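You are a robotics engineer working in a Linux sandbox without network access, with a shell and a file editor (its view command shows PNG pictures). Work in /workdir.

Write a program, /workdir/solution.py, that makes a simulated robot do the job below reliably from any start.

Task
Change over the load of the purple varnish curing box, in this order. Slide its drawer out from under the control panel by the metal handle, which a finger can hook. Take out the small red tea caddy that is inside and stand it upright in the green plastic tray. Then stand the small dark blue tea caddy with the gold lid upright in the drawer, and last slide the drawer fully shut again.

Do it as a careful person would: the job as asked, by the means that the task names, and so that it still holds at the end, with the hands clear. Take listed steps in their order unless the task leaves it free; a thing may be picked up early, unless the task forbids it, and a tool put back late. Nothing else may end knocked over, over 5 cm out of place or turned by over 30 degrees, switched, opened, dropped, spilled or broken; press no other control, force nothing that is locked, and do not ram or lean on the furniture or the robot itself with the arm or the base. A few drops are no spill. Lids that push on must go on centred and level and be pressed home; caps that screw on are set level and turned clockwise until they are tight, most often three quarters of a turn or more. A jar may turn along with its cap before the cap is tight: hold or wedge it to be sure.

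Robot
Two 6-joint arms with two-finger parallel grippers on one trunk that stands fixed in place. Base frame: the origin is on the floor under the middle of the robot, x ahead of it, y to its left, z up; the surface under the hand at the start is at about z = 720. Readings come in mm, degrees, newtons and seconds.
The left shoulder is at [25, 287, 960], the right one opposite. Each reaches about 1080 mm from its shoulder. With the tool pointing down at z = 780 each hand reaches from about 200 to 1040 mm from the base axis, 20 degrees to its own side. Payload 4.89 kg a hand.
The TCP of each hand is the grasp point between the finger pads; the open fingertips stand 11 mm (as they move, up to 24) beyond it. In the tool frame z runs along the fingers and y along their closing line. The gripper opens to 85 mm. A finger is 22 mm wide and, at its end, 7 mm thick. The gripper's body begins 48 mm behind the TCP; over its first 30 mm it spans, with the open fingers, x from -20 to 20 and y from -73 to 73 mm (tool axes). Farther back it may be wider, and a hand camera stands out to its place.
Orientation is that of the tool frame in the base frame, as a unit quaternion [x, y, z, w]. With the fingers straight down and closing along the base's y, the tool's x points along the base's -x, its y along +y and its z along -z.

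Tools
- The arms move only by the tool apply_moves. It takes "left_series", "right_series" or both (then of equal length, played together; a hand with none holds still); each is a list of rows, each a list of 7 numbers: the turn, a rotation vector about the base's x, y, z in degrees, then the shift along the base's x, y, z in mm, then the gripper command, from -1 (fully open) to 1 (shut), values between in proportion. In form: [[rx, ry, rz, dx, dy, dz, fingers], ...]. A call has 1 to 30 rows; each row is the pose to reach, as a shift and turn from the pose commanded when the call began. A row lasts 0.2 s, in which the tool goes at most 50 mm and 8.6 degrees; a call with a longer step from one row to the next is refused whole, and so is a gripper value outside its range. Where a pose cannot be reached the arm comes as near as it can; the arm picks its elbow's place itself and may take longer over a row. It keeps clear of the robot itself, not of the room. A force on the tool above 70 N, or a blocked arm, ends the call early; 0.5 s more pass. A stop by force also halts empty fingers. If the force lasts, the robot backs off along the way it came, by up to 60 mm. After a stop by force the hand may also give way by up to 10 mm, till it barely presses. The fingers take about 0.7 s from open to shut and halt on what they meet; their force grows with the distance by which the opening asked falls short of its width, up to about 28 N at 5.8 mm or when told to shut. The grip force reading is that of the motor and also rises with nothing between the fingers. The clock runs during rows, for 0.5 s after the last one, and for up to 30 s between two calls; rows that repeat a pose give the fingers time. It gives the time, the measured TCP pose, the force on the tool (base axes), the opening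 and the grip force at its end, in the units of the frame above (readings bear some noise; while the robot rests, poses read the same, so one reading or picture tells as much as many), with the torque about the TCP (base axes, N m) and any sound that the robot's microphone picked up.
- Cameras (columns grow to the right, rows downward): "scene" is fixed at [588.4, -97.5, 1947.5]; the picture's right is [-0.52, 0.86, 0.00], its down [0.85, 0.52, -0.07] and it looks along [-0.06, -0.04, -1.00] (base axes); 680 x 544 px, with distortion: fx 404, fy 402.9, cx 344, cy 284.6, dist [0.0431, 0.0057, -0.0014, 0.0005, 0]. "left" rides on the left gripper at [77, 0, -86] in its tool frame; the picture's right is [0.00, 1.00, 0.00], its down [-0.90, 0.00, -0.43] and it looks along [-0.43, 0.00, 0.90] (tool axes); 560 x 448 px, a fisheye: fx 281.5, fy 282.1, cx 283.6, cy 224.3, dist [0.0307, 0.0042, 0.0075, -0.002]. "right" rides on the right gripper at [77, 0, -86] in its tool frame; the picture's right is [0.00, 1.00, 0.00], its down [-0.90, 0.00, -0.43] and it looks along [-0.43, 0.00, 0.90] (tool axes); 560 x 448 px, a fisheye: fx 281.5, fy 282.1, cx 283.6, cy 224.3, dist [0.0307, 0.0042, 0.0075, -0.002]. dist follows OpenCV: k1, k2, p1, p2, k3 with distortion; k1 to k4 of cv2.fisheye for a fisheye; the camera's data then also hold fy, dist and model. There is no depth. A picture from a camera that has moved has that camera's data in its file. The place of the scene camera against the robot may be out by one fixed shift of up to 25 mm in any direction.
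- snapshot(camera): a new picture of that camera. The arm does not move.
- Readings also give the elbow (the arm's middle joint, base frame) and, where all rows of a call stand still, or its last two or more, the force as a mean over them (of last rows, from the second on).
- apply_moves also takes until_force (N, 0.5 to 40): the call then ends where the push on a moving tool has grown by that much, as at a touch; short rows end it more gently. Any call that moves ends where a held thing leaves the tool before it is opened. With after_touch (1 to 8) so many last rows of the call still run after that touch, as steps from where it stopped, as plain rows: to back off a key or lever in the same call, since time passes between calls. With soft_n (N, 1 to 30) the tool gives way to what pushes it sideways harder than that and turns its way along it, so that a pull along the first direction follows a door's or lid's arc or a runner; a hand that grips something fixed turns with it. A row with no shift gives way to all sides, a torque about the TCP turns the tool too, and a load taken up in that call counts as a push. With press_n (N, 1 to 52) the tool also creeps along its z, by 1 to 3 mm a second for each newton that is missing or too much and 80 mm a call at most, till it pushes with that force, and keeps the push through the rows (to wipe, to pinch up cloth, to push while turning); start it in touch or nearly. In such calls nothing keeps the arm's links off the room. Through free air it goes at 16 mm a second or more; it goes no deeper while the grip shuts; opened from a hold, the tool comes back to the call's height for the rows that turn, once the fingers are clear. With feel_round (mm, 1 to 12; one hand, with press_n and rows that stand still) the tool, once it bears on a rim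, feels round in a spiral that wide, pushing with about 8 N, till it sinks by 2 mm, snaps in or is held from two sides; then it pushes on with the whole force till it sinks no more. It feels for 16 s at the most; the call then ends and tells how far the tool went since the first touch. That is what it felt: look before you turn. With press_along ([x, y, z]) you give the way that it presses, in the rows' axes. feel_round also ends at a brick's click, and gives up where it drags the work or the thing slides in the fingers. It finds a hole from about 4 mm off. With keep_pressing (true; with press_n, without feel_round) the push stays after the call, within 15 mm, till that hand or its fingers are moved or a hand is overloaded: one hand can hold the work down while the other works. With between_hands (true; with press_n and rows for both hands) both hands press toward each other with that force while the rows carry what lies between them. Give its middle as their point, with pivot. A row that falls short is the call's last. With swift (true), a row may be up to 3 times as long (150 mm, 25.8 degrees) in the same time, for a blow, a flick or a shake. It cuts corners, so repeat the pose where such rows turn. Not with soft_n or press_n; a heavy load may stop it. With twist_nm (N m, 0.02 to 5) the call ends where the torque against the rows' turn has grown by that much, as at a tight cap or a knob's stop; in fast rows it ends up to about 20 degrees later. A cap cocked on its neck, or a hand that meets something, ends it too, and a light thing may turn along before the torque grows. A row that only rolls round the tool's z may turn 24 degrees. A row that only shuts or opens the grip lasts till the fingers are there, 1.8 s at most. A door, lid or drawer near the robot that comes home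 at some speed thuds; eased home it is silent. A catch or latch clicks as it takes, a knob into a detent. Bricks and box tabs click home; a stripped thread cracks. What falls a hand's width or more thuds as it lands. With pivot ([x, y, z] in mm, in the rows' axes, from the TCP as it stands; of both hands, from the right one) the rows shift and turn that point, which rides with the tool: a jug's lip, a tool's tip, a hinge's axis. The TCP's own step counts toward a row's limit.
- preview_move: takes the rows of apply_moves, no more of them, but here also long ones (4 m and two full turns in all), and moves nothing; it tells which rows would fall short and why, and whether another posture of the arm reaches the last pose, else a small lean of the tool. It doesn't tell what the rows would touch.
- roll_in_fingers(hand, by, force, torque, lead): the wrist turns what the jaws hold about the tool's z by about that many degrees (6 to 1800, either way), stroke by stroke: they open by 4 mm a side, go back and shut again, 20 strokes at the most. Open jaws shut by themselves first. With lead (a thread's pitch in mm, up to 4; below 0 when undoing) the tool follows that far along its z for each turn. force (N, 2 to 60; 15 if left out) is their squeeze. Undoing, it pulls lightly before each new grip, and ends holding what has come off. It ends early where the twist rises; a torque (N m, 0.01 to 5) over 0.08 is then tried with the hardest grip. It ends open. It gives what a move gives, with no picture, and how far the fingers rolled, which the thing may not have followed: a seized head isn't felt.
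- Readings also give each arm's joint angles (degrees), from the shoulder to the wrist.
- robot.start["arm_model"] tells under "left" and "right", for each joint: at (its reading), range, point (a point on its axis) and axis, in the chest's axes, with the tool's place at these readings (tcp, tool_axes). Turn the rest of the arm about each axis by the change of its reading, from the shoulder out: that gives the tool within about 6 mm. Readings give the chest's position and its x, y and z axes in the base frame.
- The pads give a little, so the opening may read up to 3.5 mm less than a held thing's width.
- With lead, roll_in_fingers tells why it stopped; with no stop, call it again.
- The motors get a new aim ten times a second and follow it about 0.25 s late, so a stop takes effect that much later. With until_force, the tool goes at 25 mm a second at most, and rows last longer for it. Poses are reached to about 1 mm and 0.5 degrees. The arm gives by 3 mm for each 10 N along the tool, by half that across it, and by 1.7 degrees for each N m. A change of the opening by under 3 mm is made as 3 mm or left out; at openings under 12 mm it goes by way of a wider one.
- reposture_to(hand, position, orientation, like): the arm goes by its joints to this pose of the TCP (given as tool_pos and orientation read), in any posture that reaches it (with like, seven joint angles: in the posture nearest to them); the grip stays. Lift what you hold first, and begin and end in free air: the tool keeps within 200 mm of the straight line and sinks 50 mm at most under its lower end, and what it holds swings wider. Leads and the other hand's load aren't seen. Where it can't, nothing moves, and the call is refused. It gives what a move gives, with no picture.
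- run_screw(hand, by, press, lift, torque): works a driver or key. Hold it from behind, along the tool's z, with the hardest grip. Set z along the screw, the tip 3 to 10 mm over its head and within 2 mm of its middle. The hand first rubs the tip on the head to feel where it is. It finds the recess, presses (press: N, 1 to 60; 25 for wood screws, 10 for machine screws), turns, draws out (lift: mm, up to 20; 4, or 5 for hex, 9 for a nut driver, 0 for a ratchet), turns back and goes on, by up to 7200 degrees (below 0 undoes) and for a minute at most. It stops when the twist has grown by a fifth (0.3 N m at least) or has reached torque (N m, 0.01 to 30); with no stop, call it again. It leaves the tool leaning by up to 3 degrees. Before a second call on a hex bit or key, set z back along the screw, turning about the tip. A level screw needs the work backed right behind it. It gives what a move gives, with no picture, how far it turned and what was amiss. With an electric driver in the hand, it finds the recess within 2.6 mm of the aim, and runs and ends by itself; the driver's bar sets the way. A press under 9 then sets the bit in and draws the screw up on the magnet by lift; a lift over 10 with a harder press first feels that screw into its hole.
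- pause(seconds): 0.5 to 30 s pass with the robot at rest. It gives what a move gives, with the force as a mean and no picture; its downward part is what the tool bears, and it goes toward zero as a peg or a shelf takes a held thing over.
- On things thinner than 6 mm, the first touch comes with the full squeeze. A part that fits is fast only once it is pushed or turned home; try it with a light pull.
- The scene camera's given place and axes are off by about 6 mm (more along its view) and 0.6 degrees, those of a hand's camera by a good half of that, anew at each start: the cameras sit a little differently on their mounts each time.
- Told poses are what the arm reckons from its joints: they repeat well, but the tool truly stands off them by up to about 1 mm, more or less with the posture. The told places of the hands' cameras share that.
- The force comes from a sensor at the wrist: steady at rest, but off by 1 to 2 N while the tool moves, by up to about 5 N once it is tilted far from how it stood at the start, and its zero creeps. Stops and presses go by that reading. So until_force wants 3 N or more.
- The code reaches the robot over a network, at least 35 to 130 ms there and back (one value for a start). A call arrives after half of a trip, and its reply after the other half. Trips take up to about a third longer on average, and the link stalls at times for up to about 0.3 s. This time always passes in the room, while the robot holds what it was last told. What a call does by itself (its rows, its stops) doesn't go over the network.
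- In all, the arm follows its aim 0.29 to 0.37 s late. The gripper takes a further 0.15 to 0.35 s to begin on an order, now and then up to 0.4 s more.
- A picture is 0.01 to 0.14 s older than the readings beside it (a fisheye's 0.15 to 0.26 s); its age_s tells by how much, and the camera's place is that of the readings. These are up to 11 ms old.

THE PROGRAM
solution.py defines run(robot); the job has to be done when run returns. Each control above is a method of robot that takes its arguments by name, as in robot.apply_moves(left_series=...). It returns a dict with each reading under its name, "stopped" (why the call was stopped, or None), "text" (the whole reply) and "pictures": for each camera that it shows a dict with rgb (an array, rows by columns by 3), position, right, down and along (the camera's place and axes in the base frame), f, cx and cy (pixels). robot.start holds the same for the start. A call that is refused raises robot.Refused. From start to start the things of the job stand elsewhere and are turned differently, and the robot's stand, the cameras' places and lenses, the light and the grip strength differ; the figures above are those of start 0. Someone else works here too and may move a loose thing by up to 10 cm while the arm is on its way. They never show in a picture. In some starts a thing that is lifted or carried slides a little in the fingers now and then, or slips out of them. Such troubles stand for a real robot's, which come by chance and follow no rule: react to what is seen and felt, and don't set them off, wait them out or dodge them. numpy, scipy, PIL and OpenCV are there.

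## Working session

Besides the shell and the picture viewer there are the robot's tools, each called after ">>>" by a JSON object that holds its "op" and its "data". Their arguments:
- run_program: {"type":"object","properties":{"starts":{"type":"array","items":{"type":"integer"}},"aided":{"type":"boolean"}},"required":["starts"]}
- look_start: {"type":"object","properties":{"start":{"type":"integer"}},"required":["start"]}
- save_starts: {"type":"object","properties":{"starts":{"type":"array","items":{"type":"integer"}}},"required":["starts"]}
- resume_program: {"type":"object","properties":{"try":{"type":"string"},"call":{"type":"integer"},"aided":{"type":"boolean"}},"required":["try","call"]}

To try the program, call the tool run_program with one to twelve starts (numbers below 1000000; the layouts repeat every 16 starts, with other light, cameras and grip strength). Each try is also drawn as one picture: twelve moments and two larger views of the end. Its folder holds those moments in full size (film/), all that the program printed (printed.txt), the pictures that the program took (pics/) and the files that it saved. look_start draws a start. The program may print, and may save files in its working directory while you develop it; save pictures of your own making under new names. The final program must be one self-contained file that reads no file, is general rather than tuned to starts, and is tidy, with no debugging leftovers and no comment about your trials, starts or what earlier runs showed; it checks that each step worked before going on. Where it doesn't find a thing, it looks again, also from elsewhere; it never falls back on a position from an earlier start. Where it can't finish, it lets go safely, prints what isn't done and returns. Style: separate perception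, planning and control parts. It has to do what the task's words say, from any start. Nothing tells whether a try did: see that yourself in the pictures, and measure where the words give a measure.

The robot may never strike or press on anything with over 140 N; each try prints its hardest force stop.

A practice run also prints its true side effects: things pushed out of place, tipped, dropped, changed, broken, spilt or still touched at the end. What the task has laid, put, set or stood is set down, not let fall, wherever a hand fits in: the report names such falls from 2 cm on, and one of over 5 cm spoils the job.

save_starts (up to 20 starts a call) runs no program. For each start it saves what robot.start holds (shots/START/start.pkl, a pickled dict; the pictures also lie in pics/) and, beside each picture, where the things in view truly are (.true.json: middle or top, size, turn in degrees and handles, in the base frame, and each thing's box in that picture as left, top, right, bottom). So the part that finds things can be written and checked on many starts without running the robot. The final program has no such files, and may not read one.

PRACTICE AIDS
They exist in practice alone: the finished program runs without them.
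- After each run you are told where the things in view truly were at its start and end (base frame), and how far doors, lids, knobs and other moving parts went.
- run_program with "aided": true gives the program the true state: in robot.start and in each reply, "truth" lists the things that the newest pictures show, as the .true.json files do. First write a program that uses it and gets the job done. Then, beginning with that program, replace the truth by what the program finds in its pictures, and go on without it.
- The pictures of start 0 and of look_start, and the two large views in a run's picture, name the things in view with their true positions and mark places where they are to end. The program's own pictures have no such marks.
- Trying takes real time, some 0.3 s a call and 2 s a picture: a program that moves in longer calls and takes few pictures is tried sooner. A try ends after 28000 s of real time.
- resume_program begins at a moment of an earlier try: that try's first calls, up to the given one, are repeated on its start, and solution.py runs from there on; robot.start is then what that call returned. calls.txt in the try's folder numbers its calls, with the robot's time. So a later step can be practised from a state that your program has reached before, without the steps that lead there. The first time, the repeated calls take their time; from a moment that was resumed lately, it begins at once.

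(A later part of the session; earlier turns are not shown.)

```bash
cd /workdir && cat src/5_job.py; cat runs/012_start21/printed.txt; tail -20 runs/012_start21/calls.txt
```

```text
# ======================================================================================
# The job
# ======================================================================================

ATTEMPTS = 5        # at one step
MOST_MOVES = 16     # with one caddy
SEARCH_POINTS = [np.array([x, y, TABLE_Z]) for y in (-400, 0, -700, 400) for x in (800, 450)]


class Job:
    """The steps of the job. Each one looks, acts and checks the outcome."""

    def __init__(self, robot):
        self.robot = robot
        self.bench = Bench()
        self.planner = Planner(robot.start, self.bench)
        self.arms = {side: Arm(robot, side) for side in PARKING}
        self.handle_arm = self.handle_hold = None
        self.shunned = []       # yaws at which the hand has met something

    # ---- getting about

    def poses(self):
        return {side: arm.pose for side, arm in self.arms.items()}

    def follow_route(self, arm, goal, load=None):
        gap = arm.gap if load else arm.asked_gap
        for pose in self.planner.route(arm.side, arm.pose, goal, gap, load):
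            arm.move(pose)

    def park(self, but=None):
        for arm in self.arms.values():
            if arm is not but and np.abs(arm.pose - PARKING[arm.side]).max() > 10:
                self.follow_route(arm, PARKING[arm.side])

    def travel(self, arm, goal, gap, load=None):
        """Takes an arm to a pose, with the other one out of the way. The fingers close
        to the gap on the way, but open to it only on arrival."""
        self.park(but=arm)
        arm.asked_gap = min(arm.asked_gap, gap)
        self.follow_route(arm, goal, load)
        if arm.asked_gap < gap:
            arm.set_gap(gap)

    def rise(self, arm):
        """Leaves a grip, or the way down to one, by the planned lane."""
        if arm.pose[2] < self.bench.floor_under(arm.pose[:3]) + RISE + CADDY_RADIUS:
            arm.move(raised(arm.pose))
        if arm.pose[2] < HOVER_Z - 5:
            arm.move(self.planner.hover(arm.pose))

    # ---- finding things

    def scene(self):
        self.park()
        return View(self.robot.snapshot(camera="scene")["pictures"]["scene"])

    def views_of(self, point, distance=300.0):
        """A hand camera's view of a point, and then one from another side."""
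        for side, pose in self.planner.looks(point, self.poses(), distance):
            try:
                self.travel(self.arms[side], pose, FULL_GAP)
            except Setback as setback:
                print(f"Leaving out one view: {setback}.")
                continue
            yield self.arms[side].look()

    def views(self, likely=None):
        """Ever more views: of the likely place, the scene, the bins and all the table."""
        if likely is not None:
            yield from self.views_of(likely)
        yield self.scene()
        for compartment in self.bench.bins().values():
            yield from self.views_of(compartment.middle)
        for point in SEARCH_POINTS:
            yield from self.views_of(point, 440.0)

    def survey(self):
        """Finds the box and the tray, and notes what else stands on the table."""
        bench, scene = self.bench, self.scene()
        for view in itertools.chain([scene], self.views()):
            bench.box = bench.box or find_box(view)
            tray, seen = find_tray(view) or (None, 0.0)
            if bench.tray is None and seen > 0.75:
                bench.tray = tray
            if bench.box and bench.tray:
                break
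        else:
            raise Unfinished(f"the {'tray' if bench.box else 'box'} was not found")
        seen_from_afar = bench.box
        for leeway in (45.0, 0.0):
            side, self.handle_hold = self.planner.handle_hold(leeway)
            self.handle_arm = self.arms[side]
            bench.box = self.sight_bar()
        scene.position += bench.box.origin - seen_from_afar.origin
        for caddy in find_caddies(scene, "blue", bench)[:1]:
            bench.caddies["blue"] = caddy
        bench.clutter = find_clutter(scene, bench.caddies.values())

    def sight_bar(self):
        """Where the drawer is, seen by its bar from close before it."""
        arm, drawer = self.handle_arm, self.bench.drawer
        for aside in ((0, 0, 0), (0, 0, 0), (-50, 0, 0), (-30, 50, 25), (-30, -50, 25)):
            self.travel(arm, shifted(bar_look(drawer, self.handle_hold), aside), FULL_GAP)
            found = find_bar(arm.look(), drawer)
            if found is not None:
                if np.linalg.norm(found.origin - drawer.origin) < 15:
                    return found
                drawer = found
        raise Unfinished("the drawer's handle was not found")

    def sightings(self, view, colour, near=None):
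        """What may be this caddy in a view; the other one is left out."""
        others = [caddy.centre for name, caddy in self.bench.caddies.items() if name != colour]
        found = [caddy for caddy in find_caddies(view, colour, self.bench)
                 if caddy.colour_seen or all(apart(caddy.centre, other) > 35 for other in others)]
        if near is not None:
            found.sort(key=lambda caddy: apart(caddy.centre, near) / 1000 - caddy.fit)
        return found

    def sight_caddy(self, view, colour, near):
        """The caddy as a close view shows it about a point, or None."""
        for caddy in self.sightings(view, colour, near):
            leeway = 170 if caddy.colour_seen else 60
            if caddy.fit > GOOD_FIT and apart(caddy.centre, near) < leeway:
                return caddy
        return None

    def find_caddy(self, colour, likely=None):
        """Searches till a close view has shown the caddy's shape, and some view its
        colour. Gives that close view."""
        self.bench.caddies.pop(colour, None)
        ruled_out = []
        for view in self.views(likely):
            for guess in self.sightings(view, colour, likely)[:2]:
                coloured = guess.colour_seen and guess.fit > GOOD_FIT
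                if not coloured and any(apart(guess.centre, point) < 40 for point in ruled_out):
                    continue
                close = [view] if np.linalg.norm(view.position - guess.centre) < 380 else []
                for closer in itertools.chain(close, self.views_of(guess.centre)):
                    caddy = self.sight_caddy(closer, colour, guess.centre)
                    if caddy is not None and (caddy.colour_seen or coloured):
                        self.bench.caddies[colour] = caddy
                        return closer
                ruled_out.append(guess.centre)
        raise Unfinished(f"the {colour} caddy was not found")

    def resight_caddy(self, arm, colour):
        """Looks at the caddy again and tells how far it now is from where it was seen.
        A view in which its place is hidden changes nothing."""
        last, view = self.bench.caddies[colour], arm.look()
        caddy = self.sight_caddy(view, colour, last.centre)
        if caddy is None and shows_gone(view, last, colour, self.bench):
            raise Setback(f"the {colour} caddy is no longer where it was")
        self.bench.caddies[colour] = caddy or last
        return self.bench.caddies[colour].centre - last.centre

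    def resight_tray(self, view):
        """Tells whether a view shows that the tray has been moved, and notes its place."""
        tray, _ = find_tray(view, self.bench.tray) or (None, 0.0)
        if tray is None or not moved(self.bench.tray, tray):
            return False
        self.bench.tray = tray
        return True

    # ---- the drawer

    def note_extension(self):
        self.bench.extension = -self.bench.box.to_local(self.sight_bar().origin)[0]

    def slide_drawer(self, extension, press):
        """Pinches the handle and slides the drawer to one end of its travel."""
        arm, bench = self.handle_arm, self.bench
        grip, before = bar_grip(bench.drawer, self.handle_hold), bench.extension
        arm.asked_gap = BAR_OPENING
        arm.move(backed(grip, 60))
        rest_force = arm.force
        try:
            arm.feel_to(grip[:3], force=8.0)
            if np.linalg.norm(arm.pose[:3] - grip[:3]) > 10:
                raise Setback("a finger met something before the handle")
            if not arm.grip(BAR_WIDTHS):
                raise Setback("the fingers missed the handle")
            start, sense = arm.pose[:3], 1.0 if extension > 0 else -1.0
            for gone in arm.slide(-sense * heading(bench.box.yaw), sense * (extension - before),
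                                  rest_force, press):
                bench.extension = before + sense * gone
            if apart(start, arm.pose) > DRAWER_TRAVEL / 2:
                bench.box = Frame(bench.box.origin, bearing(sense * (start - arm.pose[:3])))
        finally:
            arm.set_gap(BAR_OPENING)
            arm.move(backed(arm.pose, 60))
            arm.move(bar_look(bench.drawer, self.handle_hold))

    def work_drawer(self, extension, tolerance, press):
        """Slides the drawer till a look at its handle shows it where it is wanted."""
        for _ in range(ATTEMPTS):
            try:
                self.slide_drawer(extension, press)
            except Setback as setback:
                print(f"Setback: {setback}.")
            self.note_extension()
            if abs(self.bench.extension - extension) < tolerance:
                return
            press += 10
        raise Unfinished(f"the drawer stands {self.bench.extension:.0f} mm out")

    def open_drawer(self):
        self.work_drawer(DRAWER_TRAVEL, 15.0, press=5.0)

    def shut_drawer(self):
        self.note_extension()
        self.work_drawer(0.0, 2.5, press=15.0)

    # ---- the caddies

    def line_up(self, colour, goal):
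        """Plans the next move and hovers over the caddy till it is seen to stay put."""
        move = self.planner.move(colour, goal, self.poses(), self.shunned)
        for _ in range(2 * ATTEMPTS):
            arm = self.arms[move.side]
            self.travel(arm, self.planner.hover(move.pick), move.opening)
            self.resight_caddy(arm, colour)
            move = self.planner.move(colour, goal, self.poses(), self.shunned)
            hover = self.planner.hover(move.pick)
            if move.side == arm.side and np.abs(hover - arm.pose).max() < 16:
                self.travel(arm, hover, move.opening)
                return move
        raise Setback(f"the {colour} caddy keeps moving")

    def descend(self, arm, pose, colour, slack=5.0):
        """Feels its way down to a pose by the caddy."""
        arm.feel_to(pose[:3])
        if arm.leaning or arm.pose[2] > pose[2] + slack:
            self.shunned.append(pose[3])
            raise Setback(f"the arm met something over the {colour} caddy")

    def drag(self, arm, move, colour):
        self.descend(arm, raised(move.pick), colour)
        self.descend(arm, shifted(move.pick, 3 * UP), colour)
        arm.drag(move.shift)

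    def take(self, arm, move, colour):
        self.descend(arm, raised(move.pick), colour)
        shift = self.resight_caddy(arm, colour)
        if np.linalg.norm(shift) > 7:
            raise Setback(f"the {colour} caddy has been moved")
        arm.move(shifted(raised(move.pick), shift))
        self.descend(arm, shifted(move.pick, shift), colour, slack=12.0)
        if not arm.grip(CADDY_WIDTHS):
            arm.set_gap(move.opening)
            raise Setback(f"the fingers missed the {colour} caddy")

    def lower(self, arm, place):
        """Lowers the held caddy till something bears it; tells whether that is the floor."""
        touched = (arm.feel_to(raised(place)[:3], force=5.0)
                   or arm.feel_to(place[:3] + 15 * UP, step=4.0, force=5.0)
                   or arm.feel_to(place[:3] - 12 * UP, step=2.0, force=5.0))
        return touched and arm.pose[2] < place[2] + 30

    def deliver(self, arm, move, colour):
        """Sets the held caddy down at its goal, following the tray if that is moved."""
        place, release = move.place, move.release
        for _ in range(ATTEMPTS):
            self.rise(arm)
            self.travel(arm, self.planner.hover(place), SHUT, colour)
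            if move.goal == "tray" and self.resight_tray(arm.look()):
                _, place, release = self.planner.placing(colour, arm.side, arm.pose, place[5],
                                                         move.goal, move.height)
                if place is None:
                    break
            elif self.lower(arm, place):
                arm.set_gap(release)
                return
        raise Setback(f"the {colour} caddy found no clear place in the {move.goal}")

    def put_back(self, arm, move, colour):
        self.rise(arm)
        self.travel(arm, self.planner.hover(move.pick), SHUT, colour)
        self.lower(arm, move.pick)
        arm.set_gap(move.opening)

    def carry(self, arm, move, colour):
        """Takes the held caddy to its goal, or else back, and notes where it left the hand."""
        try:
            self.deliver(arm, move, colour)
        except Setback:
            if arm.held:
                self.put_back(arm, move, colour)
            raise
        finally:
            last = backed(arm.pose, -GRIP_DEPTH)[:3]
            last[2] = self.bench.floor_under(last) + CADDY_HEIGHT / 2
            self.bench.caddies[colour] = Caddy(last, UP)

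    def advance(self, colour, goal):
        """Makes one move with a caddy; tells whether that has set it down in its goal."""
        move = self.line_up(colour, goal)
        arm = self.arms[move.side]
        if isinstance(move, Drag):
            self.drag(arm, move, colour)
            return False
        self.take(arm, move, colour)
        self.carry(arm, move, colour)
        return move.goal == goal

    def clear_hands(self):
        """Lowers whatever a hand still holds till something bears it, lets go and rises."""
        for arm in self.arms.values():
            if arm.held:
                with suppress(Setback):
                    arm.feel_to(np.r_[arm.pose[:2], TABLE_Z], force=5.0)
                arm.set_gap(arm.gap + 10)
            self.rise(arm)

    def stand_caddy(self, colour, goal, likely=None):
        """Moves a caddy, and finds it anew after each move, till it is seen upright in
        its goal. Only a caddy that was set down there counts, not one that fell in."""
        self.shunned = []
        self.find_caddy(colour, likely)
        for _ in range(MOST_MOVES):
            try:
                set_down = self.advance(colour, goal)
            except Setback as setback:
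                print(f"Setback: {setback}.")
                set_down = False
            self.clear_hands()
            view = self.find_caddy(colour, self.bench.caddies[colour].centre)
            if set_down and goal == "tray":
                self.resight_tray(view)
            caddy, compartment = self.bench.caddies[colour], self.bench.bins()[goal]
            if set_down and caddy.upright and compartment.covers(caddy.centre, CADDY_RADIUS - 8):
                return
        raise Unfinished(f"the {colour} caddy could not be stood in the {goal}")

    def unload(self):
        self.stand_caddy("red", "tray", self.bench.bins()["drawer"].middle)

    def load(self):
        self.stand_caddy("blue", "drawer")


def run(robot):
    job = Job(robot)
    steps = [("finding the box and the tray", job.survey),
             ("opening the drawer", job.open_drawer),
             ("standing the red caddy in the tray", job.unload),
             ("standing the blue caddy in the drawer", job.load),
             ("shutting the drawer", job.shut_drawer)]
    try:
        while steps:
            steps[0][1]()
            print(f"Done: {steps.pop(0)[0]}.")
    except (Setback, Unfinished, robot.Refused) as trouble:
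        print(f"Stopped: {trouble}. Not done: {'; '.join(name for name, _ in steps)}.")
    try:
        job.clear_hands()
        job.park()
    except (Setback, robot.Refused) as trouble:
        print(f"The arms stay where they are: {trouble}.")
Done: finding the box and the tray.
Done: opening the drawer.
Setback: what the left hand held slipped from its fingers.
Done: standing the red caddy in the tray.
Setback: what the right hand held slipped from its fingers.
Stopped: the right arm was stopped in row 3 (right hand): the held thing left the tool; the commanded pose is now the measured one. Not done: standing the blue caddy in the drawer; shutting the drawer.
74 173.6 s apply_moves
75 173.7 s snapshot
76 178.1 s apply_moves
77 183.1 s apply_moves
78 183.2 s snapshot
79 184.9 s apply_moves
80 187.7 s apply_moves
81 189.8 s apply_moves
82 191.6 s apply_moves
83 193.9 s apply_moves
84 198.7 s apply_moves
85 203.5 s apply_moves
86 207.2 s apply_moves
87 209.2 s apply_moves
88 210.6 s apply_moves
89 211.6 s apply_moves
90 213.0 s apply_moves
91 214.7 s apply_moves
92 218.7 s apply_moves
93 222.6 s apply_moves
```

```bash
cd /workdir && cat src/1_models.py; cat dev/wrap.py; cat dev/mk.sh; cat dev/lg.sh
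```

```text
"""Change over the load of the varnish curing box.

The parts, in order: models of the things and of the hand, perception (outlines of
the models fitted to colour masks), planning (a search for clear, reachable poses),
control (moves that stop on touch) and the job, which checks each step.

Units are mm, degrees and newtons, in the base frame unless said otherwise. A pose
is (x, y, z, yaw, lean, pitch): at zero angles the fingers point down and close
along y; pitch tips them forward about their closing line, lean tips that line, and
yaw turns the whole about the vertical.
"""
import itertools
from contextlib import suppress
from copy import copy
from dataclasses import dataclass, field, replace
from functools import lru_cache

import cv2
import numpy as np
from scipy.ndimage import map_coordinates
from scipy.optimize import minimize
from scipy.spatial import KDTree
from scipy.spatial.transform import Rotation

# ======================================================================================
# Models
# ======================================================================================

TABLE_Z = 720.0
UP = np.array([0.0, 0.0, 1.0])

CADDY_RADIUS, CADDY_HEIGHT, LID_HEIGHT = 24.0, 36.0, 9.0

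# The tray's frame: on the table under its middle, x along its long side.
TRAY_HALF, TRAY_HEIGHT, TRAY_FLOOR, TRAY_WALL = np.array([150.0, 110.0]), 70.0, 4.0, 8.0

# The box's frame: on the table under the middle of the shut drawer's handle bar, x
# into the box. Blocks are given by their lowest and their highest corner.
BAR_HEIGHT, BAR_RADIUS = 68.0, 5.7
BAR_BENDS = ((10, -50), (0, -42), (0, 42), (10, 50))
DRAWER_TRAVEL, DRAWER_FLOOR = 200.0, 32.0
BOX_FACE = 51.0
BOX_BODY = ((BOX_FACE, -162, 0), (351, 162, 225))
BOX_HOOD = ((BOX_FACE, -162, 108), BOX_BODY[1])
BOX_PLINTH = ((45, -170, 0), (357, 170, 12))
BOX_CONTROLS = (((37, -150, 160), (BOX_FACE, 150, 205)), ((30, 92, 147), (BOX_FACE, 148, 203)))
DRAWER_FRONT = ((36, -158, 17), (49, 158, 113))
DRAWER_INSIDE = ((54, -144, DRAWER_FLOOR), (292, 144, 99))
DRAWER_WALL = 6.0
HANDLE = ((-6, -54, 0), (36, 54, BAR_HEIGHT + 6))

# The robot's trunk, measured from the table's level: plate, mast and the arms' feet.
TRUNK = (((-160, -560, 0), (170, 560, 90)), ((-160, -50, 0), (-50, 50, 1200)),
         ((-40, 320, 0), (160, 520, 320)), ((-40, -520, 0), (160, -320, 320)))
LINK_RADIUS = 56.0

# The hand, in its tool frame.
FULL_GAP, SHUT = 85.0, 0.0
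FINGER_HALF_WIDTH = 11.0
TOOL_DOWN = np.diag([-1.0, 1.0, -1.0])
CAMERA_PLACE = np.array([77.0, 0.0, -86.0])


class Setback(Exception):
    """A step went wrong and may be tried again."""


class Unfinished(Exception):
    """The job cannot go on."""


def unit(vectors):
    return vectors / np.linalg.norm(vectors, axis=-1, keepdims=True)


def wrap(degrees):
    return (degrees + 180.0) % 360.0 - 180.0


def heading(degrees):
    return np.array([np.cos(np.radians(degrees)), np.sin(np.radians(degrees)), 0.0])


def bearing(vector):
    return float(np.degrees(np.arctan2(vector[1], vector[0])))


def apart(first, second):
    """The distance between two places, seen from above."""
    return float(np.hypot(first[0] - second[0], first[1] - second[1]))


def across(direction):
    """Two unit vectors at right angles to a direction and to each other."""
    first = unit(np.cross(direction, np.eye(3)[np.argmin(np.abs(direction))]))
    return first, np.cross(direction, first)


def orientation(poses):
    """The tool's axes, as columns, for one pose or an array of them."""
    angles = np.asarray(poses, float)[..., 3:] * (1, 1, -1)
    turns = Rotation.from_euler("ZXY", angles.reshape(-1, 3), degrees=True).as_matrix()
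    return (turns @ TOOL_DOWN).reshape(angles.shape[:-1] + (3, 3))


def pose_of(position, quaternion):
    turn = Rotation.from_matrix(Rotation.from_quat(quaternion).as_matrix() @ TOOL_DOWN)
    return np.r_[position, turn.as_euler("ZXY", degrees=True) * (1, 1, -1)]


def shifted(pose, shift):
    return pose + np.r_[shift, 0, 0, 0]


def backed(pose, distance):
    """A pose drawn back along its own fingers."""
    return shifted(pose, -distance * orientation(pose)[:, 2])


def corners(block):
    return np.array(list(itertools.product(*zip(*block))), float)


def cylinder(centre, axis, radius, levels, count=24):
    """Points on circles round an axis, at the given levels along it."""
    first, second = across(axis)
    angles = np.linspace(0, 2 * np.pi, count, endpoint=False)[:, None]
    ring = centre + radius * (np.cos(angles) * first + np.sin(angles) * second)
    return np.vstack([ring + level * axis for level in levels])


def walls(inside, thickness, from_within):
    """Blocks that stand for a compartment's walls. All beyond the walls counts as solid,
    so that no grip lands on a wall or straddles it."""
    (x0, y0, _), (x1, y1, top) = inside
    t = 40.0 if from_within else thickness
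    if not from_within:
        return [((x0 - t, y0 - t, 0), (x1 + t, y1 + t, top))]
    return [((x0 - t, y0 - t, 0), (x0, y1 + t, top)), ((x1, y0 - t, 0), (x1 + t, y1 + t, top)),
            ((x0, y0 - t, 0), (x1, y0, top)), ((x0, y1, 0), (x1, y1 + t, top))]


def fingertip_reach(gap):
    """How far the fingertips stand beyond the TCP."""
    return np.interp(gap, (0, 48, 62, 85), (24, 21.5, 18.5, 11))


def finger_parts(gap):
    """The fingers and their links at an opening, as tapered blocks of eight corners."""
    pad, tip = gap / 2, fingertip_reach(gap)
    knuckle_y = np.interp(gap, (0, 48, 85), (60, 66, 70))
    knuckle_z = np.interp(gap, (0, 48, 85), (-62, -76, -88))
    sections = [(FINGER_HALF_WIDTH, pad, pad + 7, tip), (FINGER_HALF_WIDTH, pad, pad + 14, tip - 9),
                (FINGER_HALF_WIDTH, pad, pad + 14, tip - 36), (15, pad, pad + 31, tip - 45),
                (20, 0, knuckle_y, knuckle_z + 5), (20, 0, knuckle_y, knuckle_z),
                (20, 0, 38, -102)]
    return [np.array([(x, side * y, z) for half, inner, outer, z in pair
                      for x in (-half, half) for y in (inner, outer)], float)
            for side in (-1, 1) for pair in zip(sections, sections[1:])]


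@lru_cache
def hand_points(gap):
    """Points on the hand's surface: fingers, body, camera, its stalk and the plug."""
    blocks = finger_parts(gap) + [
        corners(((65, -16, -116), (101, 16, -80))), corners(((38, -6, -126), (70, 6, -100))),
        corners(((-56, -19, -122), (-30, 19, -81)))]
    points = [cylinder(np.zeros(3), UP, 39, np.arange(-180, -99, 20), 16),
              cylinder(np.zeros(3), UP, 48, np.arange(-300, -199, 25), 16)]
    for block in blocks:
        grid = block.reshape(2, 2, 2, 3)
        for axis in range(3):
            ends = np.moveaxis(grid, axis, 0)
            count = 2 + int(np.linalg.norm(ends[1] - ends[0], axis=-1).max() // 14)
            grid = np.moveaxis(np.linspace(ends[0], ends[1], count), 0, axis)
        outer = np.ones(grid.shape[:3], bool)
        outer[1:-1, 1:-1, 1:-1] = False
        points.append(grid[outer])
    return np.unique(np.vstack(points).round(1), axis=0)


@dataclass(frozen=True)
class Frame:
    """A place and a turn about the vertical."""
    origin: np.ndarray
    yaw: float

    @property
    def axes(self):
        return np.array([heading(self.yaw), heading(self.yaw + 90), UP])

    def to_base(self, points):
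        return self.origin + np.asarray(points, float) @ self.axes

    def to_local(self, points):
        return (points - self.origin) @ self.axes.T

    def pulled(self, distance):
        return Frame(self.to_base((-distance, 0, 0)), self.yaw)


@dataclass(frozen=True)
class Bin:
    """The open part of a compartment: a block in a frame, its foot being the floor."""
    frame: Frame
    block: tuple

    @property
    def floor(self):
        return self.frame.origin[2] + self.block[0][2]

    @property
    def middle(self):
        return np.r_[self.frame.to_base(np.mean(self.block, axis=0))[:2], self.floor]

    def covers(self, points, margin=0.0):
        local = self.frame.to_local(points)[..., :2]
        low, high = np.array(self.block)[:, :2]
        return np.all((local > low + margin) & (local < high - margin), axis=-1)

    @property
    def rim(self):
        ring = self.frame.to_base(corners(self.block)[[1, 3, 7, 5]])
        return np.linspace(ring, np.roll(ring, 1, axis=0), 20).reshape(-1, 3)

    def spots(self, margin, count):
        """A grid of points on the floor that keep a margin from the walls."""
        low, high = np.array(self.block, float)
        xs, ys = np.linspace(low[:2] + margin, high[:2] - margin, count).T
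        return self.frame.to_base([(x, y, low[2]) for x in xs for y in ys])


def moved(before, after):
    """Whether a tray, which looks the same after half a turn, stands clearly elsewhere."""
    return apart(before.origin, after.origin) > 25 or abs(wrap(2 * (before.yaw - after.yaw))) > 20


TABLE = Frame(np.array([0.0, 0.0, TABLE_Z]), 0.0)
WORK_AREA = Bin(TABLE, ((170, -900, 0), (1250, 900, 0)))


@dataclass(frozen=True)
class Caddy:
    """A caddy as seen: its middle, the way from there to its lid, how well the outline
    fits (1 at best) and whether enough of its body showed to tell its colour."""
    centre: np.ndarray
    axis: np.ndarray
    fit: float = 0.0
    colour_seen: bool = False

    @property
    def upright(self):
        return self.axis[2] > 0.7

    @property
    def lying(self):
        return abs(self.axis[2]) < 0.7

    @property
    def half_height(self):
        """From its middle down to its lowest point."""
        cosine = min(1.0, abs(self.axis[2]))
        return CADDY_HEIGHT / 2 * cosine + CADDY_RADIUS * np.sqrt(1 - cosine ** 2)

    @property
    def foot(self):
        return self.centre - self.half_height * UP

    def points(self, start=0.0, end=CADDY_HEIGHT):
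        levels = np.array([start, end]) - CADDY_HEIGHT / 2
        return cylinder(self.centre, self.axis, CADDY_RADIUS, levels)


@dataclass
class Bench:
    """What is known of the things on the table. The clutter holds the points of the
    table that are taken by things that have no part in the job, or are not seen."""
    box: Frame = None
    extension: float = 0.0
    tray: Frame = None
    caddies: dict = field(default_factory=dict)
    clutter: np.ndarray = None

    @property
    def drawer(self):
        return self.box.pulled(self.extension)

    def bins(self):
        found = {}
        if self.tray is not None:
            half = TRAY_HALF - TRAY_WALL
            found["tray"] = Bin(self.tray, ((*-half, TRAY_FLOOR), (*half, TRAY_HEIGHT)))
        if self.box is not None and self.extension > 2 * CADDY_RADIUS:
            low, high = DRAWER_INSIDE
            found["drawer"] = Bin(self.drawer, (low, (BOX_FACE + self.extension, *high[1:])))
        return found

    def floor_under(self, point):
        return max([TABLE_Z] + [b.floor for b in self.bins().values() if b.covers(point)])

    def clutter_map(self, more=()):
        """Tells distances, seen from above, from the clutter beside the bins and from
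        some more sets of points."""
        beside = ~np.any([b.covers(self.clutter) for b in self.bins().values()], axis=0)
        tree = KDTree(np.vstack([self.clutter[beside], *more])[:, :2])
        return lambda points: tree.query(points[:, :2], distance_upper_bound=200)[0]

    def obstacles(self, without=None, at=None):
        """(frame, block) pairs for all that is in the way of work at a point, but for
        the "handle", the caddy of one colour or all "caddies"."""
        bins = self.bins()
        within = [name for name in bins if at is not None and bins[name].covers(at)]
        found = [(TABLE, block) for block in TRUNK]
        if self.box is not None:
            body = BOX_HOOD if "drawer" in within else BOX_BODY
            found += [(self.box, block) for block in (body, BOX_PLINTH, *BOX_CONTROLS)]
            found += [(self.drawer, block) for block in
                      (DRAWER_FRONT, *walls(DRAWER_INSIDE, DRAWER_WALL, "drawer" in within))]
            if without != "handle":
                found.append((self.drawer, HANDLE))
        if self.tray is not None:
            found += [(self.tray, block) for block in
                      walls(bins["tray"].block, TRAY_WALL, "tray" in within)]
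        for colour, caddy in self.caddies.items():
            if without not in (colour, "caddies"):
                reach = np.array([CADDY_RADIUS + 4, CADDY_RADIUS + 4, caddy.half_height])
                found.append((Frame(caddy.centre, 0.0), (-reach, reach)))
        return found



# ---------------- dev wrapper
import pickle, time, traceback
np.set_printoptions(precision=1, suppress=True, linewidth=220)
_run = run
import builtins
def print(*a, **k):
    with open('log.txt', 'a') as f: builtins.print(*a, file=f, **k)
    if str(a[0]).startswith(('Setback', 'Stopped', 'Leaving', 'The arms', 'Traceback', 'Done: shut')): builtins.print(*a, **k)
class Spy:
    def __init__(s, robot):
        s.r = robot; s.start = robot.start; s.Refused = robot.Refused; s.n = 0; s.last = dict(robot.start); s.t0 = time.time()
    def apply_moves(s, **k):
        r = s.r.apply_moves(**k); s.n += 1; s.last.update(r)
        side = 'left' if 'left_series' in k else 'right'; rows = k[side + '_series']
        print('  #%d t%.1f %s n%d %s uf%s ->' % (s.n, r['clock'], side[0], len(rows), np.array(rows[-1]), k.get('until_force', '')),
              pose_of(r[side + '_tool_pos'], r[side + '_orientation']), 'F', r[side + '_contact_force'], 'gap', r[side + '_finger_gap'],
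              (r['stopped'] or '')[:150], [l for l in r['text'].split('\n') if l and not l.startswith(('left_','right_','chest','clock','left joints','right joints','stopped'))])
        if 'leant' in r['text']: print('Leaving? LEANT', s.n, [l for l in r['text'].split('\n') if 'leant' in l])
        return r
    def snapshot(s, camera):
        r = s.r.snapshot(camera=camera); s.n += 1
        d = {k: v for k, v in s.last.items() if k != 'pictures'}; d.update(r)
        pickle.dump(d, open('v%03d_%s.pkl' % (s.n, camera), 'wb'))
        print('  #%d snap %s' % (s.n, camera), [(t['centre'], t['tilt']) for t in r.get('truth', []) if t['name'] == 'small tea caddy'],
              [(t['top'], t['yaw']) for t in r.get('truth', []) if t['name'] == 'pass tray'], [(t.get('handles'), t['now']) for t in r.get('truth', []) if t['name'] == 'varnish curing box drawer'])
        return r
def _log(name, show):
    f = globals()[name]
    def g(*a, **k):
        out = f(*a, **k); print('   ', name, show(out)); return out
    globals()[name] = g
_log('find_box', lambda b: b); _log('find_bar', lambda b: b); _log('find_tray', lambda b: b); _log('camera_offset', lambda b: b)
_log('find_caddies', lambda cs: [(c.centre, c.axis, round(float(c.fit), 2), int(c.colour_seen)) for c in cs])
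_move = Planner.move
def _mv(self, *a):
    m = _move(self, *a); print('    PLAN', m, 'room', self.lane_room(m.side, m.pick[None], hand_points(m.opening), a[0], self.bench.caddies[a[0]].foot)); return m
Planner.move = _mv
def run(robot):
    spy = Spy(robot)
    try: _run(spy)
    except Exception: traceback.print_exc(); print(traceback.format_exc())
    print('real time %.0f s' % (time.time() - spy.t0))
#!/bin/bash
cd /workdir
if [ "$1" = final ]; then cat src/*.py > solution.py; else cat src/*.py dev/wrap.py > solution.py; fi
python3 -c "import ast;ast.parse(open('solution.py').read())" && wc -l solution.py
#!/bin/bash
# usage: lg.sh run from-pattern lines [moves]
f=/workdir/runs/$1/log.txt
if [ -z "$4" ]; then grep -v "^  #[0-9]* t" $f; else cat $f; fi | sed -n "/$2/,\$p" | head -$3 | sed -E 's/array\(//g; s/np.float64//g; s/\]\)/]/g; s/ +/ /g; s/\[\(\[[0-9. ,-]*724.0\].*//; s/ uf / /; s/the force on the tool changed.*/TOUCH/' | cut -c1-${W:-210}
```

```bash
cd /workdir && cat src/3_planning.py
```

```text
# ======================================================================================
# Planning
# ======================================================================================

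HOVER_Z = TABLE_Z + 180.0
PARKING = {"left": np.array([380.0, 560, 1050, 0, 0, 0]),
           "right": np.array([380.0, -560, 1050, 0, 0, 0])}
YAWS = np.arange(-240.0, 241.0, 7.5)
PITCHES = np.arange(-63.0, 46.0, 4.5)
OPENING_COSTS = {80.0: 0.0, 66.0: 1.5, 57.0: 4.5}
GRIP_DEPTH = 13.0       # a held caddy's middle lies this far beyond the TCP
RISE = 45.0             # lifts the fingertips from a grip to just over the caddy
BAR_DEPTH = 5.0         # and the held handle bar this far
BAR_OPENING = 30.0
LEAST_ROOM, AMPLE_ROOM = 0.0, 25.0
EASY_REACH = 530.0      # this far from an arm's foot its hand can tip to any side
CLUTTER_HEIGHT = 35.0
DRAG_LENGTH = 40.0
DRAG_COST = 24.0        # a caddy that is harder to take than this is first drawn into the open


class Chain:
    """The joints of one arm; it works on many postures at once."""

    def __init__(self, start, side):
        model, chest = start["arm_model"][side], np.array(start["chest axes"])
        moving = np.linalg.norm(model["axis"], axis=1) > 0.5
        self.points = start["chest position"] + np.array(model["point"])[moving] @ chest
        self.axes = unit(np.array(model["axis"])[moving] @ chest)
        self.home = np.array(model["at"])[moving]
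        self.home_pose = pose_of(start[f"{side}_tool_pos"], start[f"{side}_orientation"])
        low, high = np.array(model["range"])[moving].T
        margins = np.array([10, 10, 13, 10, 10, 6])
        self.low, self.high = low + margins, high - margins
        self.low[4], self.high[4] = 20.0, 160.0     # the wrist never passes through straight

    def forward(self, joints):
        """The TCP, the tool's axes, and a point and the direction of each joint's axis."""
        turn, shift = np.tile(np.eye(3), (len(joints), 1, 1)), np.zeros((len(joints), 3))
        points, axes = [], []
        for point, axis, angles in zip(self.points, self.axes, (joints - self.home).T):
            points.append(turn @ point + shift)
            axes.append(turn @ axis)
            turn = turn @ Rotation.from_rotvec(np.outer(angles, axis), degrees=True).as_matrix()
            shift = points[-1] - turn @ point
        return (turn @ self.home_pose[:3] + shift, turn @ orientation(self.home_pose),
                np.stack(points, axis=1), np.stack(axes, axis=1))

    def solve(self, poses):
        """Which poses the arm reaches in its present kind of posture, and for each
        points along its forearm and wrist. A pose's yaw counts its full turns."""
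        out, home = poses[:, :2] - self.points[0, :2], self.home_pose[:3] - self.points[0]
        swing = wrap(np.degrees(np.arctan2(out[:, 1], out[:, 0])) - bearing(home))
        joints = np.tile(self.home, (len(poses), 1))
        joints[:, 0] += swing * self.axes[0, 2]
        joints[:, 5] += (poses[:, 3] - self.home_pose[3] - swing) * self.axes[5, 2]
        goals = orientation(poses)
        for _ in range(20):
            joints[:, :5] = joints[:, :5].clip(self.low[:5], self.high[:5])
            tcp, tool, points, axes = self.forward(joints)
            twist = Rotation.from_matrix(goals @ tool.transpose(0, 2, 1)).as_rotvec()
            error = np.c_[poses[:, :3] - tcp, 300 * twist]
            effect = np.concatenate([np.cross(axes, tcp[:, None] - points), 300 * axes], axis=2)
            step = np.linalg.solve(effect @ effect.transpose(0, 2, 1) + 100 * np.eye(6),
                                   effect @ error[:, :, None])[:, :, 0]
            joints += np.degrees(step).clip(-20, 20)
        wrist = tcp - 242 * tool[:, :, 2]
        reached = ((np.linalg.norm(error, axis=1) < 1.0)
                   & (joints[:, 5] > self.low[5]) & (joints[:, 5] < self.high[5])
                   & (np.linalg.norm((wrist - self.points[0])[:, :2], axis=1) > 240))
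        nodes = [(points[:, 2] + points[:, 3]) / 2, points[:, 3], points[:, 4], wrist]
        links = [np.linspace(a + 25 * unit(a - b), b + 25 * unit(b - a), 6, axis=1)
                 for a, b in zip(nodes, nodes[1:])]
        return reached, np.concatenate(links, axis=1)


def distance_to(obstacles, points):
    """For each set of points (sets, points, 3) the least distance to any obstacle,
    negative inside one. Beyond 100 mm it is not told apart."""
    least = np.full(len(points), 100.0)
    middles = points.mean(axis=1)
    spread = np.linalg.norm(points - middles[:, None], axis=2).max(initial=0.0)

    def signed(frame, block, where):
        local = frame.to_local(where)
        excess = np.maximum(block[0] - local, local - block[1])
        outside = np.maximum(excess, 0.0)
        length = np.sqrt(np.einsum("...i,...i", outside, outside))
        depth = np.maximum(np.maximum(excess[..., 0], excess[..., 1]), excess[..., 2])
        return length + np.minimum(depth, 0.0)

    for frame, block in obstacles:
        near = signed(frame, block, middles) - spread < least
        least[near] = np.minimum(least[near], signed(frame, block, points[near]).min(axis=1))
    return least


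def raised(poses):
    return shifted(poses, RISE * UP)


def room_cost(room):
    cost = (np.maximum(0.0, AMPLE_ROOM - room) / 7) ** 2 + np.maximum(0.0, 6 - room)
    return np.where(room > LEAST_ROOM, cost, np.inf)


def tilt_cost(pitch):
    return (pitch / 25) ** 2


def posed(points, poses):
    """Points given in the tool frame, in the base frame at each of some poses."""
    return poses[:, None, :3] + points @ orientation(poses).transpose(0, 2, 1)


def passed(start, route, count=25):
    """Poses along the legs of a route."""
    return np.vstack([np.linspace(a, b, count)[1:] for a, b in zip([start] + route, route)])


def camera_places(poses):
    return poses[:, :3] + orientation(poses) @ CAMERA_PLACE


def grips(centre, yaws, pitches):
    """Poses that hold a caddy with its middle at a point."""
    poses = np.array([(*centre, yaw, 0.0, pitch) for yaw in yaws for pitch in pitches])
    poses[:, :3] -= GRIP_DEPTH * orientation(poses)[:, :, 2]
    return poses


def bar_grip(drawer, hold):
    """The pose that pinches the handle bar; hold is (yaw against the box, lean)."""
    bar = drawer.to_base((0, 0, BAR_HEIGHT))
    return backed(np.r_[bar, drawer.yaw + hold[0], hold[1], 0.0], BAR_DEPTH)


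def bar_look(drawer, hold):
    """A pose from which the bar is seen against the drawer's front."""
    return np.r_[drawer.to_base((-130, 0, BAR_HEIGHT + 80)), bar_grip(drawer, hold)[3:]]


@dataclass(frozen=True)
class Carry:
    """A caddy's way through the air. The goal is the name of a bin, or "table" on a
    detour; the height is that of the caddy's middle over the floor there."""
    side: str
    pick: np.ndarray
    opening: float
    goal: str
    height: float
    place: np.ndarray
    release: float


@dataclass(frozen=True)
class Drag:
    """A pull on a caddy's top with the shut fingertips, which leaves it on its floor."""
    side: str
    pick: np.ndarray
    shift: np.ndarray
    opening: float = SHUT


class Planner:
    """Chooses among poses by reach, by room round the hand and by a few preferences."""

    def __init__(self, start, bench):
        self.chains = {side: Chain(start, side) for side in PARKING}
        self.bench = bench

    def hover(self, poses):
        """Poses high over grips, drawn back from the controls on the box's face."""
        poses = np.array(poses, float)
        middles = poses[..., :3] + GRIP_DEPTH * orientation(poses)[..., 2]
        depth, aside, _ = self.bench.box.to_local(middles).T
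        back = np.clip(depth + 70 - BOX_FACE, 0, 45) * (np.abs(aside) < BOX_BODY[1][1])
        poses[..., :3] -= np.multiply.outer(back, heading(self.bench.box.yaw))
        poses[..., 2] = HOVER_Z
        return poses

    def room(self, side, poses, hand, without=None, at=None):
        """The distance of hand and arm from the obstacles; -inf for poses out of reach."""
        reached, links = self.chains[side].solve(poses)
        obstacles = self.bench.obstacles(without, at)
        over_table = links[reached, :, 2].min(axis=1) - TABLE_Z - 30
        room = np.full(len(poses), -np.inf)
        room[reached] = np.minimum(
            distance_to(obstacles, posed(hand, poses[reached])),
            np.minimum(distance_to(obstacles, links[reached]), over_table) - LINK_RADIUS)
        return room

    def sight_costs(self, poses, target, without):
        """A cost for obstacles near the camera's line of sight to a point."""
        line = np.linspace(camera_places(poses), np.tile(target, (len(poses), 1)), 30, axis=1)
        room = distance_to(self.bench.obstacles(without, target), line[:, :-3])
        return (np.maximum(0.0, 30 - room) / 15) ** 2 + 10 * (room < 5)

    def lane_room(self, side, poses, hand, colour, at):
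        """The least room on the way from hovering down to each pose."""
        room = self.room(side, poses, hand, colour, at)
        room[~self.chains[side].solve(self.hover(poses))[0]] = -np.inf
        obstacles = self.bench.obstacles(colour, at)
        for lane in np.linspace(raised(poses), self.hover(poses), 3):
            clear = room > LEAST_ROOM
            room[clear] = np.minimum(room[clear], distance_to(obstacles, posed(hand, lane[clear])))
        return room

    def clutter_costs(self, points):
        """For each set of points a cost for the low ones that come near the clutter."""
        low = points[:, :, 2] < TABLE_Z + CLUTTER_HEIGHT
        distance = np.full(low.shape, np.inf)
        distance[low] = self.bench.clutter_map()(points[low])
        return (np.maximum(0.0, 30 - distance.min(axis=1)) / 8) ** 2

    def grip_costs(self, side, poses, foot, colour):
        """The cost of each grip on a caddy with its foot at a point, and the opening
        that goes with it."""
        shut = np.vstack(finger_parts(2 * CADDY_RADIUS))
        usable = np.ones(len(poses), bool)
        costs, openings = np.full(len(poses), np.inf), np.zeros(len(poses))
        for opening, price in OPENING_COSTS.items():
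            hand = np.vstack([hand_points(opening), shut])
            usable[usable] = posed(hand, poses[usable])[:, :, 2].min(axis=1) > foot[2] + 3
            room = np.full(len(poses), -np.inf)
            if usable.any():
                room[usable] = self.lane_room(side, poses[usable], hand, colour, foot)
            cost = price + tilt_cost(poses[:, 5]) + room_cost(room)
            cost[cost < np.inf] += self.clutter_costs(posed(hand, poses[cost < np.inf]))
            openings[cost < costs] = opening
            costs = np.minimum(costs, cost)
            usable &= (room > -15) & (room < AMPLE_ROOM)
        return costs, openings

    @staticmethod
    def travel_costs(now, poses):
        return (np.linalg.norm(poses[:, :2] - now[:2], axis=1) / 800
                + np.abs(poses[:, 3:] - now[3:]).sum(axis=1) / 120)

    def handle_hold(self, leeway):
        """The arm and the hold with the most room over the drawer's travel, but for a
        leeway at its shut end."""
        def merit(choice):
            side, hold = choice
            rooms = []
            for extension in (leeway, DRAWER_TRAVEL):
                planner = copy(self)
                planner.bench = replace(self.bench, extension=extension)
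                grip = bar_grip(planner.bench.drawer, hold)
                look = bar_look(planner.bench.drawer, hold)
                rooms += [*planner.room(side, np.array([backed(grip, 15), backed(grip, 60)]),
                                        hand_points(BAR_OPENING), "handle"),
                          *planner.room(side, look[None], hand_points(FULL_GAP))]
                if not self.chains[side].solve(shifted(grip, (10, 0, 0))[None])[0][0]:
                    return -np.inf
            return min(12.0, *rooms)

        choices = [(side, (-90.0 * sense, lean * sense))
                   for lean in (45, 40, 35) for side in self.chains for sense in (1, -1)]
        best = max(choices, key=merit)
        if merit(best) < 0:
            raise Unfinished("neither arm has room to work the drawer's handle")
        return best

    def looks(self, target, now, distance):
        """Up to two (side, pose) that see a point aslant, from different directions."""
        poses = np.array([(0, 0, 0, yaw, 0, pitch) for yaw in YAWS[::4] for pitch in (5, 20, 35)])
        rays = np.array([np.sin(0.55) * heading(yaw) - np.cos(0.55) * UP for yaw in poses[:, 3]])
        poses[:, :3] = target - distance * rays - camera_places(poses)
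        ranked = []
        for side in self.chains:
            room = self.room(side, poses, hand_points(FULL_GAP))
            costs = (self.sight_costs(poses, target + 20 * UP, "caddies")
                     + self.travel_costs(now[side], poses) + np.abs(poses[:, 5] - 20) / 15)
            ranked += [(costs[i], side, poses[i]) for i in np.flatnonzero(room > AMPLE_ROOM)]
        ranked.sort(key=lambda look: look[0])
        others = [look for look in ranked if abs(wrap(look[2][3] - ranked[0][2][3])) > 80]
        return [(side, pose) for _, side, pose in ranked[:1] + others[:1]]

    def picks(self, colour, now, shunned):
        """(cost, side, pose, opening) of all ways to take a caddy, the cheapest first."""
        caddy = self.bench.caddies[colour]
        yaws = YAWS + self.bench.box.yaw
        if caddy.lying:
            yaws = bearing(caddy.axis) + np.arange(-360, 361, 90)
        poses = grips(caddy.centre, yaws, PITCHES)
        extra = self.sight_costs(self.hover(poses), caddy.centre + caddy.half_height * UP, colour)
        for yaw in shunned:
            extra += 8 * (np.abs(wrap(2 * (poses[:, 3] - yaw))) < 60)
        found = []
        for side in self.chains:
            costs, openings = self.grip_costs(side, poses, caddy.foot, colour)
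            costs += self.travel_costs(now[side], poses) + extra
            found += [(cost, side, pose, opening)
                      for cost, pose, opening in zip(costs, poses, openings) if cost < np.inf]
        return sorted(found, key=lambda pick: pick[0])

    def placing(self, colour, side, start, pitch, goal, height, budget=np.inf):
        """(cost, pose, opening) of the best way to set a caddy down; inf if there is none."""
        if goal == "table":
            spots, obstacles = WORK_AREA.spots(200, 15), self.bench.obstacles(colour)
            spots = spots[(self.bench.clutter_map()(spots) > 110)
                          & (distance_to(obstacles, spots[:, None]) > 90)]
            round_about = np.vstack([cylinder(50 * UP, UP, radius, [0]) for radius in (80, 200)])
            room = distance_to(obstacles, spots[:, None] + round_about)
            reach = np.linalg.norm((spots - self.chains[side].points[0])[:, :2], axis=1)
            off_aim = ((reach - EASY_REACH) / 40) ** 2 + np.maximum(0.0, 50 - room) / 10
        else:
            compartment = self.bench.bins()[goal]
            spots = compartment.spots(CADDY_RADIUS + 22, 5)
            off_aim = (np.linalg.norm(spots - compartment.middle, axis=1) / 50) ** 2
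        best = (np.inf, None, None)
        for i in np.argsort(off_aim):
            body = cylinder(spots[i] + height * UP, UP, CADDY_RADIUS + 6, [0])
            if off_aim[i] + tilt_cost(pitch) > min(best[0], budget):
                break
            if distance_to(self.bench.obstacles(colour, spots[i]), body[None])[0] < 10:
                continue
            poses = grips(spots[i] + height * UP, YAWS + self.bench.box.yaw, [pitch])
            costs, openings = self.grip_costs(side, poses, spots[i], colour)
            costs += np.abs(poses[:, 3] - start[3]) / 120 + off_aim[i]
            if costs.min() < best[0]:
                best = (costs.min(), poses[np.argmin(costs)], openings[np.argmin(costs)])
        return best

    def carry(self, colour, goal, picks):
        """The carry that stands a caddy in its goal, or else one that brings that nearer.
        Pitching the hand by a right angle on the way turns the caddy by as much."""
        caddy = self.bench.caddies[colour]

        def righting(pose):
            along = round(heading(pose[3]) @ caddy.axis)
            return [90 * along] if along or caddy.upright else []

        if caddy.upright or caddy.lying:
            stages = [(goal, CADDY_HEIGHT / 2, righting), ("table", CADDY_HEIGHT / 2, righting)]
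        else:
            stages = [("table", CADDY_RADIUS, lambda pose: [90, -90])]
        stages.append(("table", caddy.half_height, lambda pose: [0]))
        for stage, height, turns in stages:
            best, least, known = None, np.inf, {}
            for cost, side, pick, opening in picks:
                for pitch in pick[5] + np.array(turns(pick)):
                    if cost >= least or not PITCHES[0] <= pitch <= PITCHES[-1]:
                        continue
                    if (side, pitch) not in known:
                        known[side, pitch] = self.placing(colour, side, pick, pitch, stage, height,
                                                          least - cost)
                    more, place, release = known[side, pitch]
                    if cost + more < least:
                        best = Carry(side, pick, opening, stage, height, place, release)
                        least = cost + more
            if best is not None:
                return best
        return None

    def openness(self, colour, start, ends):
        """The mean room round each of some places to which a caddy may be drawn."""
        rings = ends[:, None] + cylinder(np.zeros(3), UP, 45, [0], 12)
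        columns = np.linspace(rings, rings + 130 * UP, 6, axis=2).reshape(-1, 6, 3)
        room = distance_to(self.bench.obstacles(colour, start), columns)
        return np.minimum(room, 40).reshape(len(ends), -1).mean(axis=1)

    def drag_along(self, colour, way, now):
        """The best drag of a caddy in one direction, or None."""
        caddy = self.bench.caddies[colour]
        touch = caddy.centre + caddy.half_height * UP - (10 if caddy.lying else 5) * way
        poses = grips(touch, YAWS[::2] + self.bench.box.yaw, PITCHES[np.abs(PITCHES) <= 45])
        for pose, tool in zip(poses, orientation(poses)):
            lowest_edge = (-FINGER_HALF_WIDTH * np.sign(tool[2, 0]), 0, fingertip_reach(SHUT))
            pose[:3] = touch - tool @ lowest_edge
        best, least = None, np.inf
        for side in self.chains:
            room = np.minimum(*(self.lane_room(side, end, hand_points(SHUT), colour, caddy.foot)
                                for end in (poses, shifted(poses, DRAG_LENGTH * way))))
            costs = (room_cost(room) + tilt_cost(poses[:, 5]) + self.travel_costs(now[side], poses)
                     + self.sight_costs(self.hover(poses), touch, colour))
            if costs.min() < least:
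                best, least = Drag(side, poses[np.argmin(costs)], DRAG_LENGTH * way), costs.min()
        return best

    def drag(self, colour, now):
        """The drag that takes a caddy farthest into the open, or None."""
        caddy = self.bench.caddies[colour]
        ways = np.array([heading(self.bench.box.yaw + yaw) for yaw in range(0, 360, 30)])
        shifts = DRAG_LENGTH * ways
        if caddy.lying:     # it rolls half as far as the fingertips go
            shifts = (shifts + np.outer(shifts @ caddy.axis, caddy.axis)) / 2
        gains = (self.openness(colour, caddy.foot, caddy.centre + shifts)
                 - self.openness(colour, caddy.foot, caddy.centre[None]))
        drags = (self.drag_along(colour, ways[i], now) for i in np.argsort(-gains) if gains[i] > 1)
        return next(filter(None, drags), None)

    def move(self, colour, goal, now, shunned):
        """The next carry or drag on a caddy's way to its goal."""
        picks = self.picks(colour, now, shunned)
        move = (self.carry(colour, goal, [pick for pick in picks if pick[0] < DRAG_COST])
                or self.drag(colour, now) or self.carry(colour, goal, picks))
        if move is None:
            raise Setback(f"there is no clear way to take the {colour} caddy")
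        return move

    def load_routes(self, start, goal, load):
        """Level routes, those first that are short and pass least over other things."""
        bench = self.bench
        others = [caddy.points() for colour, caddy in bench.caddies.items() if colour != load]
        from_things = bench.clutter_map([Bin(bench.drawer, HANDLE).rim, *others])
        from_rims = bench.clutter_map([compartment.rim for compartment in bench.bins().values()])

        def cost(route):
            points = passed(start, route, 80)[:, :3]
            nearness = np.maximum(1 - from_things(points[1:]) / 90, 1 - from_rims(points[1:]) / 50)
            lengths = np.linalg.norm(np.diff(points, axis=0), axis=1)
            return lengths @ (1 + 25 * nearness.clip(0) ** 2) + 100 * len(route)

        aside = heading(bearing(goal - start) + 90)
        routes = [[shifted(start + part * (goal - start), far * aside) for part in parts] + [goal]
                  for parts in ((0.2,), (0.5,), (0.8,), (0.1, 0.6), (0.4, 0.9), (0.1, 0.9))
                  for far in range(-300, 301, 40)]
        return sorted([[goal]] + routes, key=cost)

    def route(self, side, start, goal, gap, load=None):
        """Poses to pass on the way to a goal: the first of some routes that is clear."""
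        hand, routes = hand_points(round(gap)), [[goal]]
        if load is not None:
            hand = np.vstack([hand, cylinder(GRIP_DEPTH * UP, UP, 26, (-15, 15), 8),
                              cylinder(GRIP_DEPTH * UP, UP, 15, (-26, 26), 8)])
            routes = self.load_routes(start, goal, load)
        for shift in ((0, 0, 30), (-80, 0, 0), (0, 0, 110), (-80, 0, 110), (-170, 0, 0),
                      (-170, 0, 110)):
            middle = shifted((start + goal) / 2, shift)
            routes += [[middle, goal], [shifted(start, shift), shifted(goal, shift), goal],
                       [np.r_[middle[:3], start[3:]], np.r_[middle[:3], goal[3:]], goal]]
        hub = np.array([560.0, PARKING[side][1] / 2, 1020.0])
        routes.append([np.r_[hub, start[3:]], np.r_[hub, goal[3:]], goal])
        ends = self.room(side, np.array([start, goal]), hand, load)
        enough = min([20.0, *(ends[ends > -5] - 2)])
        rooms = []
        for route in routes:
            rooms.append(self.room(side, passed(start, route), hand, load).min())
            if rooms[-1] >= enough:
                return route
        if max(rooms) < 0:
            raise Setback(f"there is no clear way for the {side} arm")
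        return routes[np.argmax(rooms)]
```

```bash
cd /workdir && cp solution.py dev/final_v3.py && cp -r src src_v3 && dev/mk.sh
```

```text
1665 solution.py
```

>>> {"op": "run_program", "data": {"starts": [21], "aided": true}}

```text
start 21: the program ran to its end; ended at 249 s after 109 calls; force stops 0; side effects: none; picture: runs/013_start21/film.png
truly, at the start (base frame, mm): varnish curing box drawer middle [1060.0, 50.0, 775.0], slid to 0.0 (shut 0.0, open 200.0); pass tray top [412.0, 60.0, 724.0], turned 110.0 degrees; small tea caddy middle [800.0, -622.0, 738.0], turned -121.0 degrees; varnish curing box drawer compartment top [1114.0, 50.0, 752.0], turned -90.0 degrees; empty bobbin middle [650.0, 131.0, 733.0], turned -24.0 degrees; empty bobbin middle [650.0, 46.0, 733.0], turned -172.0 degrees; passed tray middle [412.0, 60.0, 755.0], turned 110.0 degrees; empty bobbin middle [650.0, -39.0, 733.0], turned 97.0 degrees; foam pad middle [570.0, 330.0, 728.0]
truly, at the end (base frame, mm): varnish curing box drawer middle [1060.0, 50.0, 775.0], slid to 0.0 (shut 0.0, open 200.0); small tea caddy middle [413.0, 30.0, 742.0], turned 88.0 degrees; pass tray top [412.0, 60.0, 724.0], turned 110.0 degrees; small tea caddy middle [1038.0, 50.0, 770.0], turned -120.0 degrees; reject tray middle [350.0, 430.0, 755.0], turned -92.0 degrees; drawer gift box middle [620.0, 550.0, 745.0], turned -90.0 degrees; gift box drawer middle [618.0, 550.0, 736.0], slid to 0.0 (shut 0.0, open 90.0); gift box lid middle [510.0, 780.0, 736.0], turned -91.0 degrees; foam pad middle [570.0, 330.0, 728.0]
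truly, parts that move: varnish curing box drawer slides from 0 (shut) to 200 (open) mm: 0 at the start, 0 to 200 on the way, 0 at the end; gift box drawer slides from 0 (shut) to 90 (open) mm: 0 at the start, 0 to 0 on the way, 0 at the end; ribbon winder crank turns from 0 (shut) to 360 (open) degrees: 0 at the start, 0 to 0 on the way, 0 at the end; ribbon winder zero button slides from 0 (shut) to 5 (open) mm: -0 at the start, -0 to -0 on the way, -0 at the end; varnish curing box power switch turns from 0 (shut) to 90 (open) degrees: 0 at the start, 0 to 0 on the way, 0 at the end; ribbon winder bobbin cup turns from 0 (shut) to 360 (open) degrees: 0 at the start, 0 to 0 on the way, 0 at the end; varnish curing box start button slides from 0 (shut) to 5 (open) mm: -0 at the start, -0 to -0 on the way, -0 at the end
Done: shutting the drawer.
```

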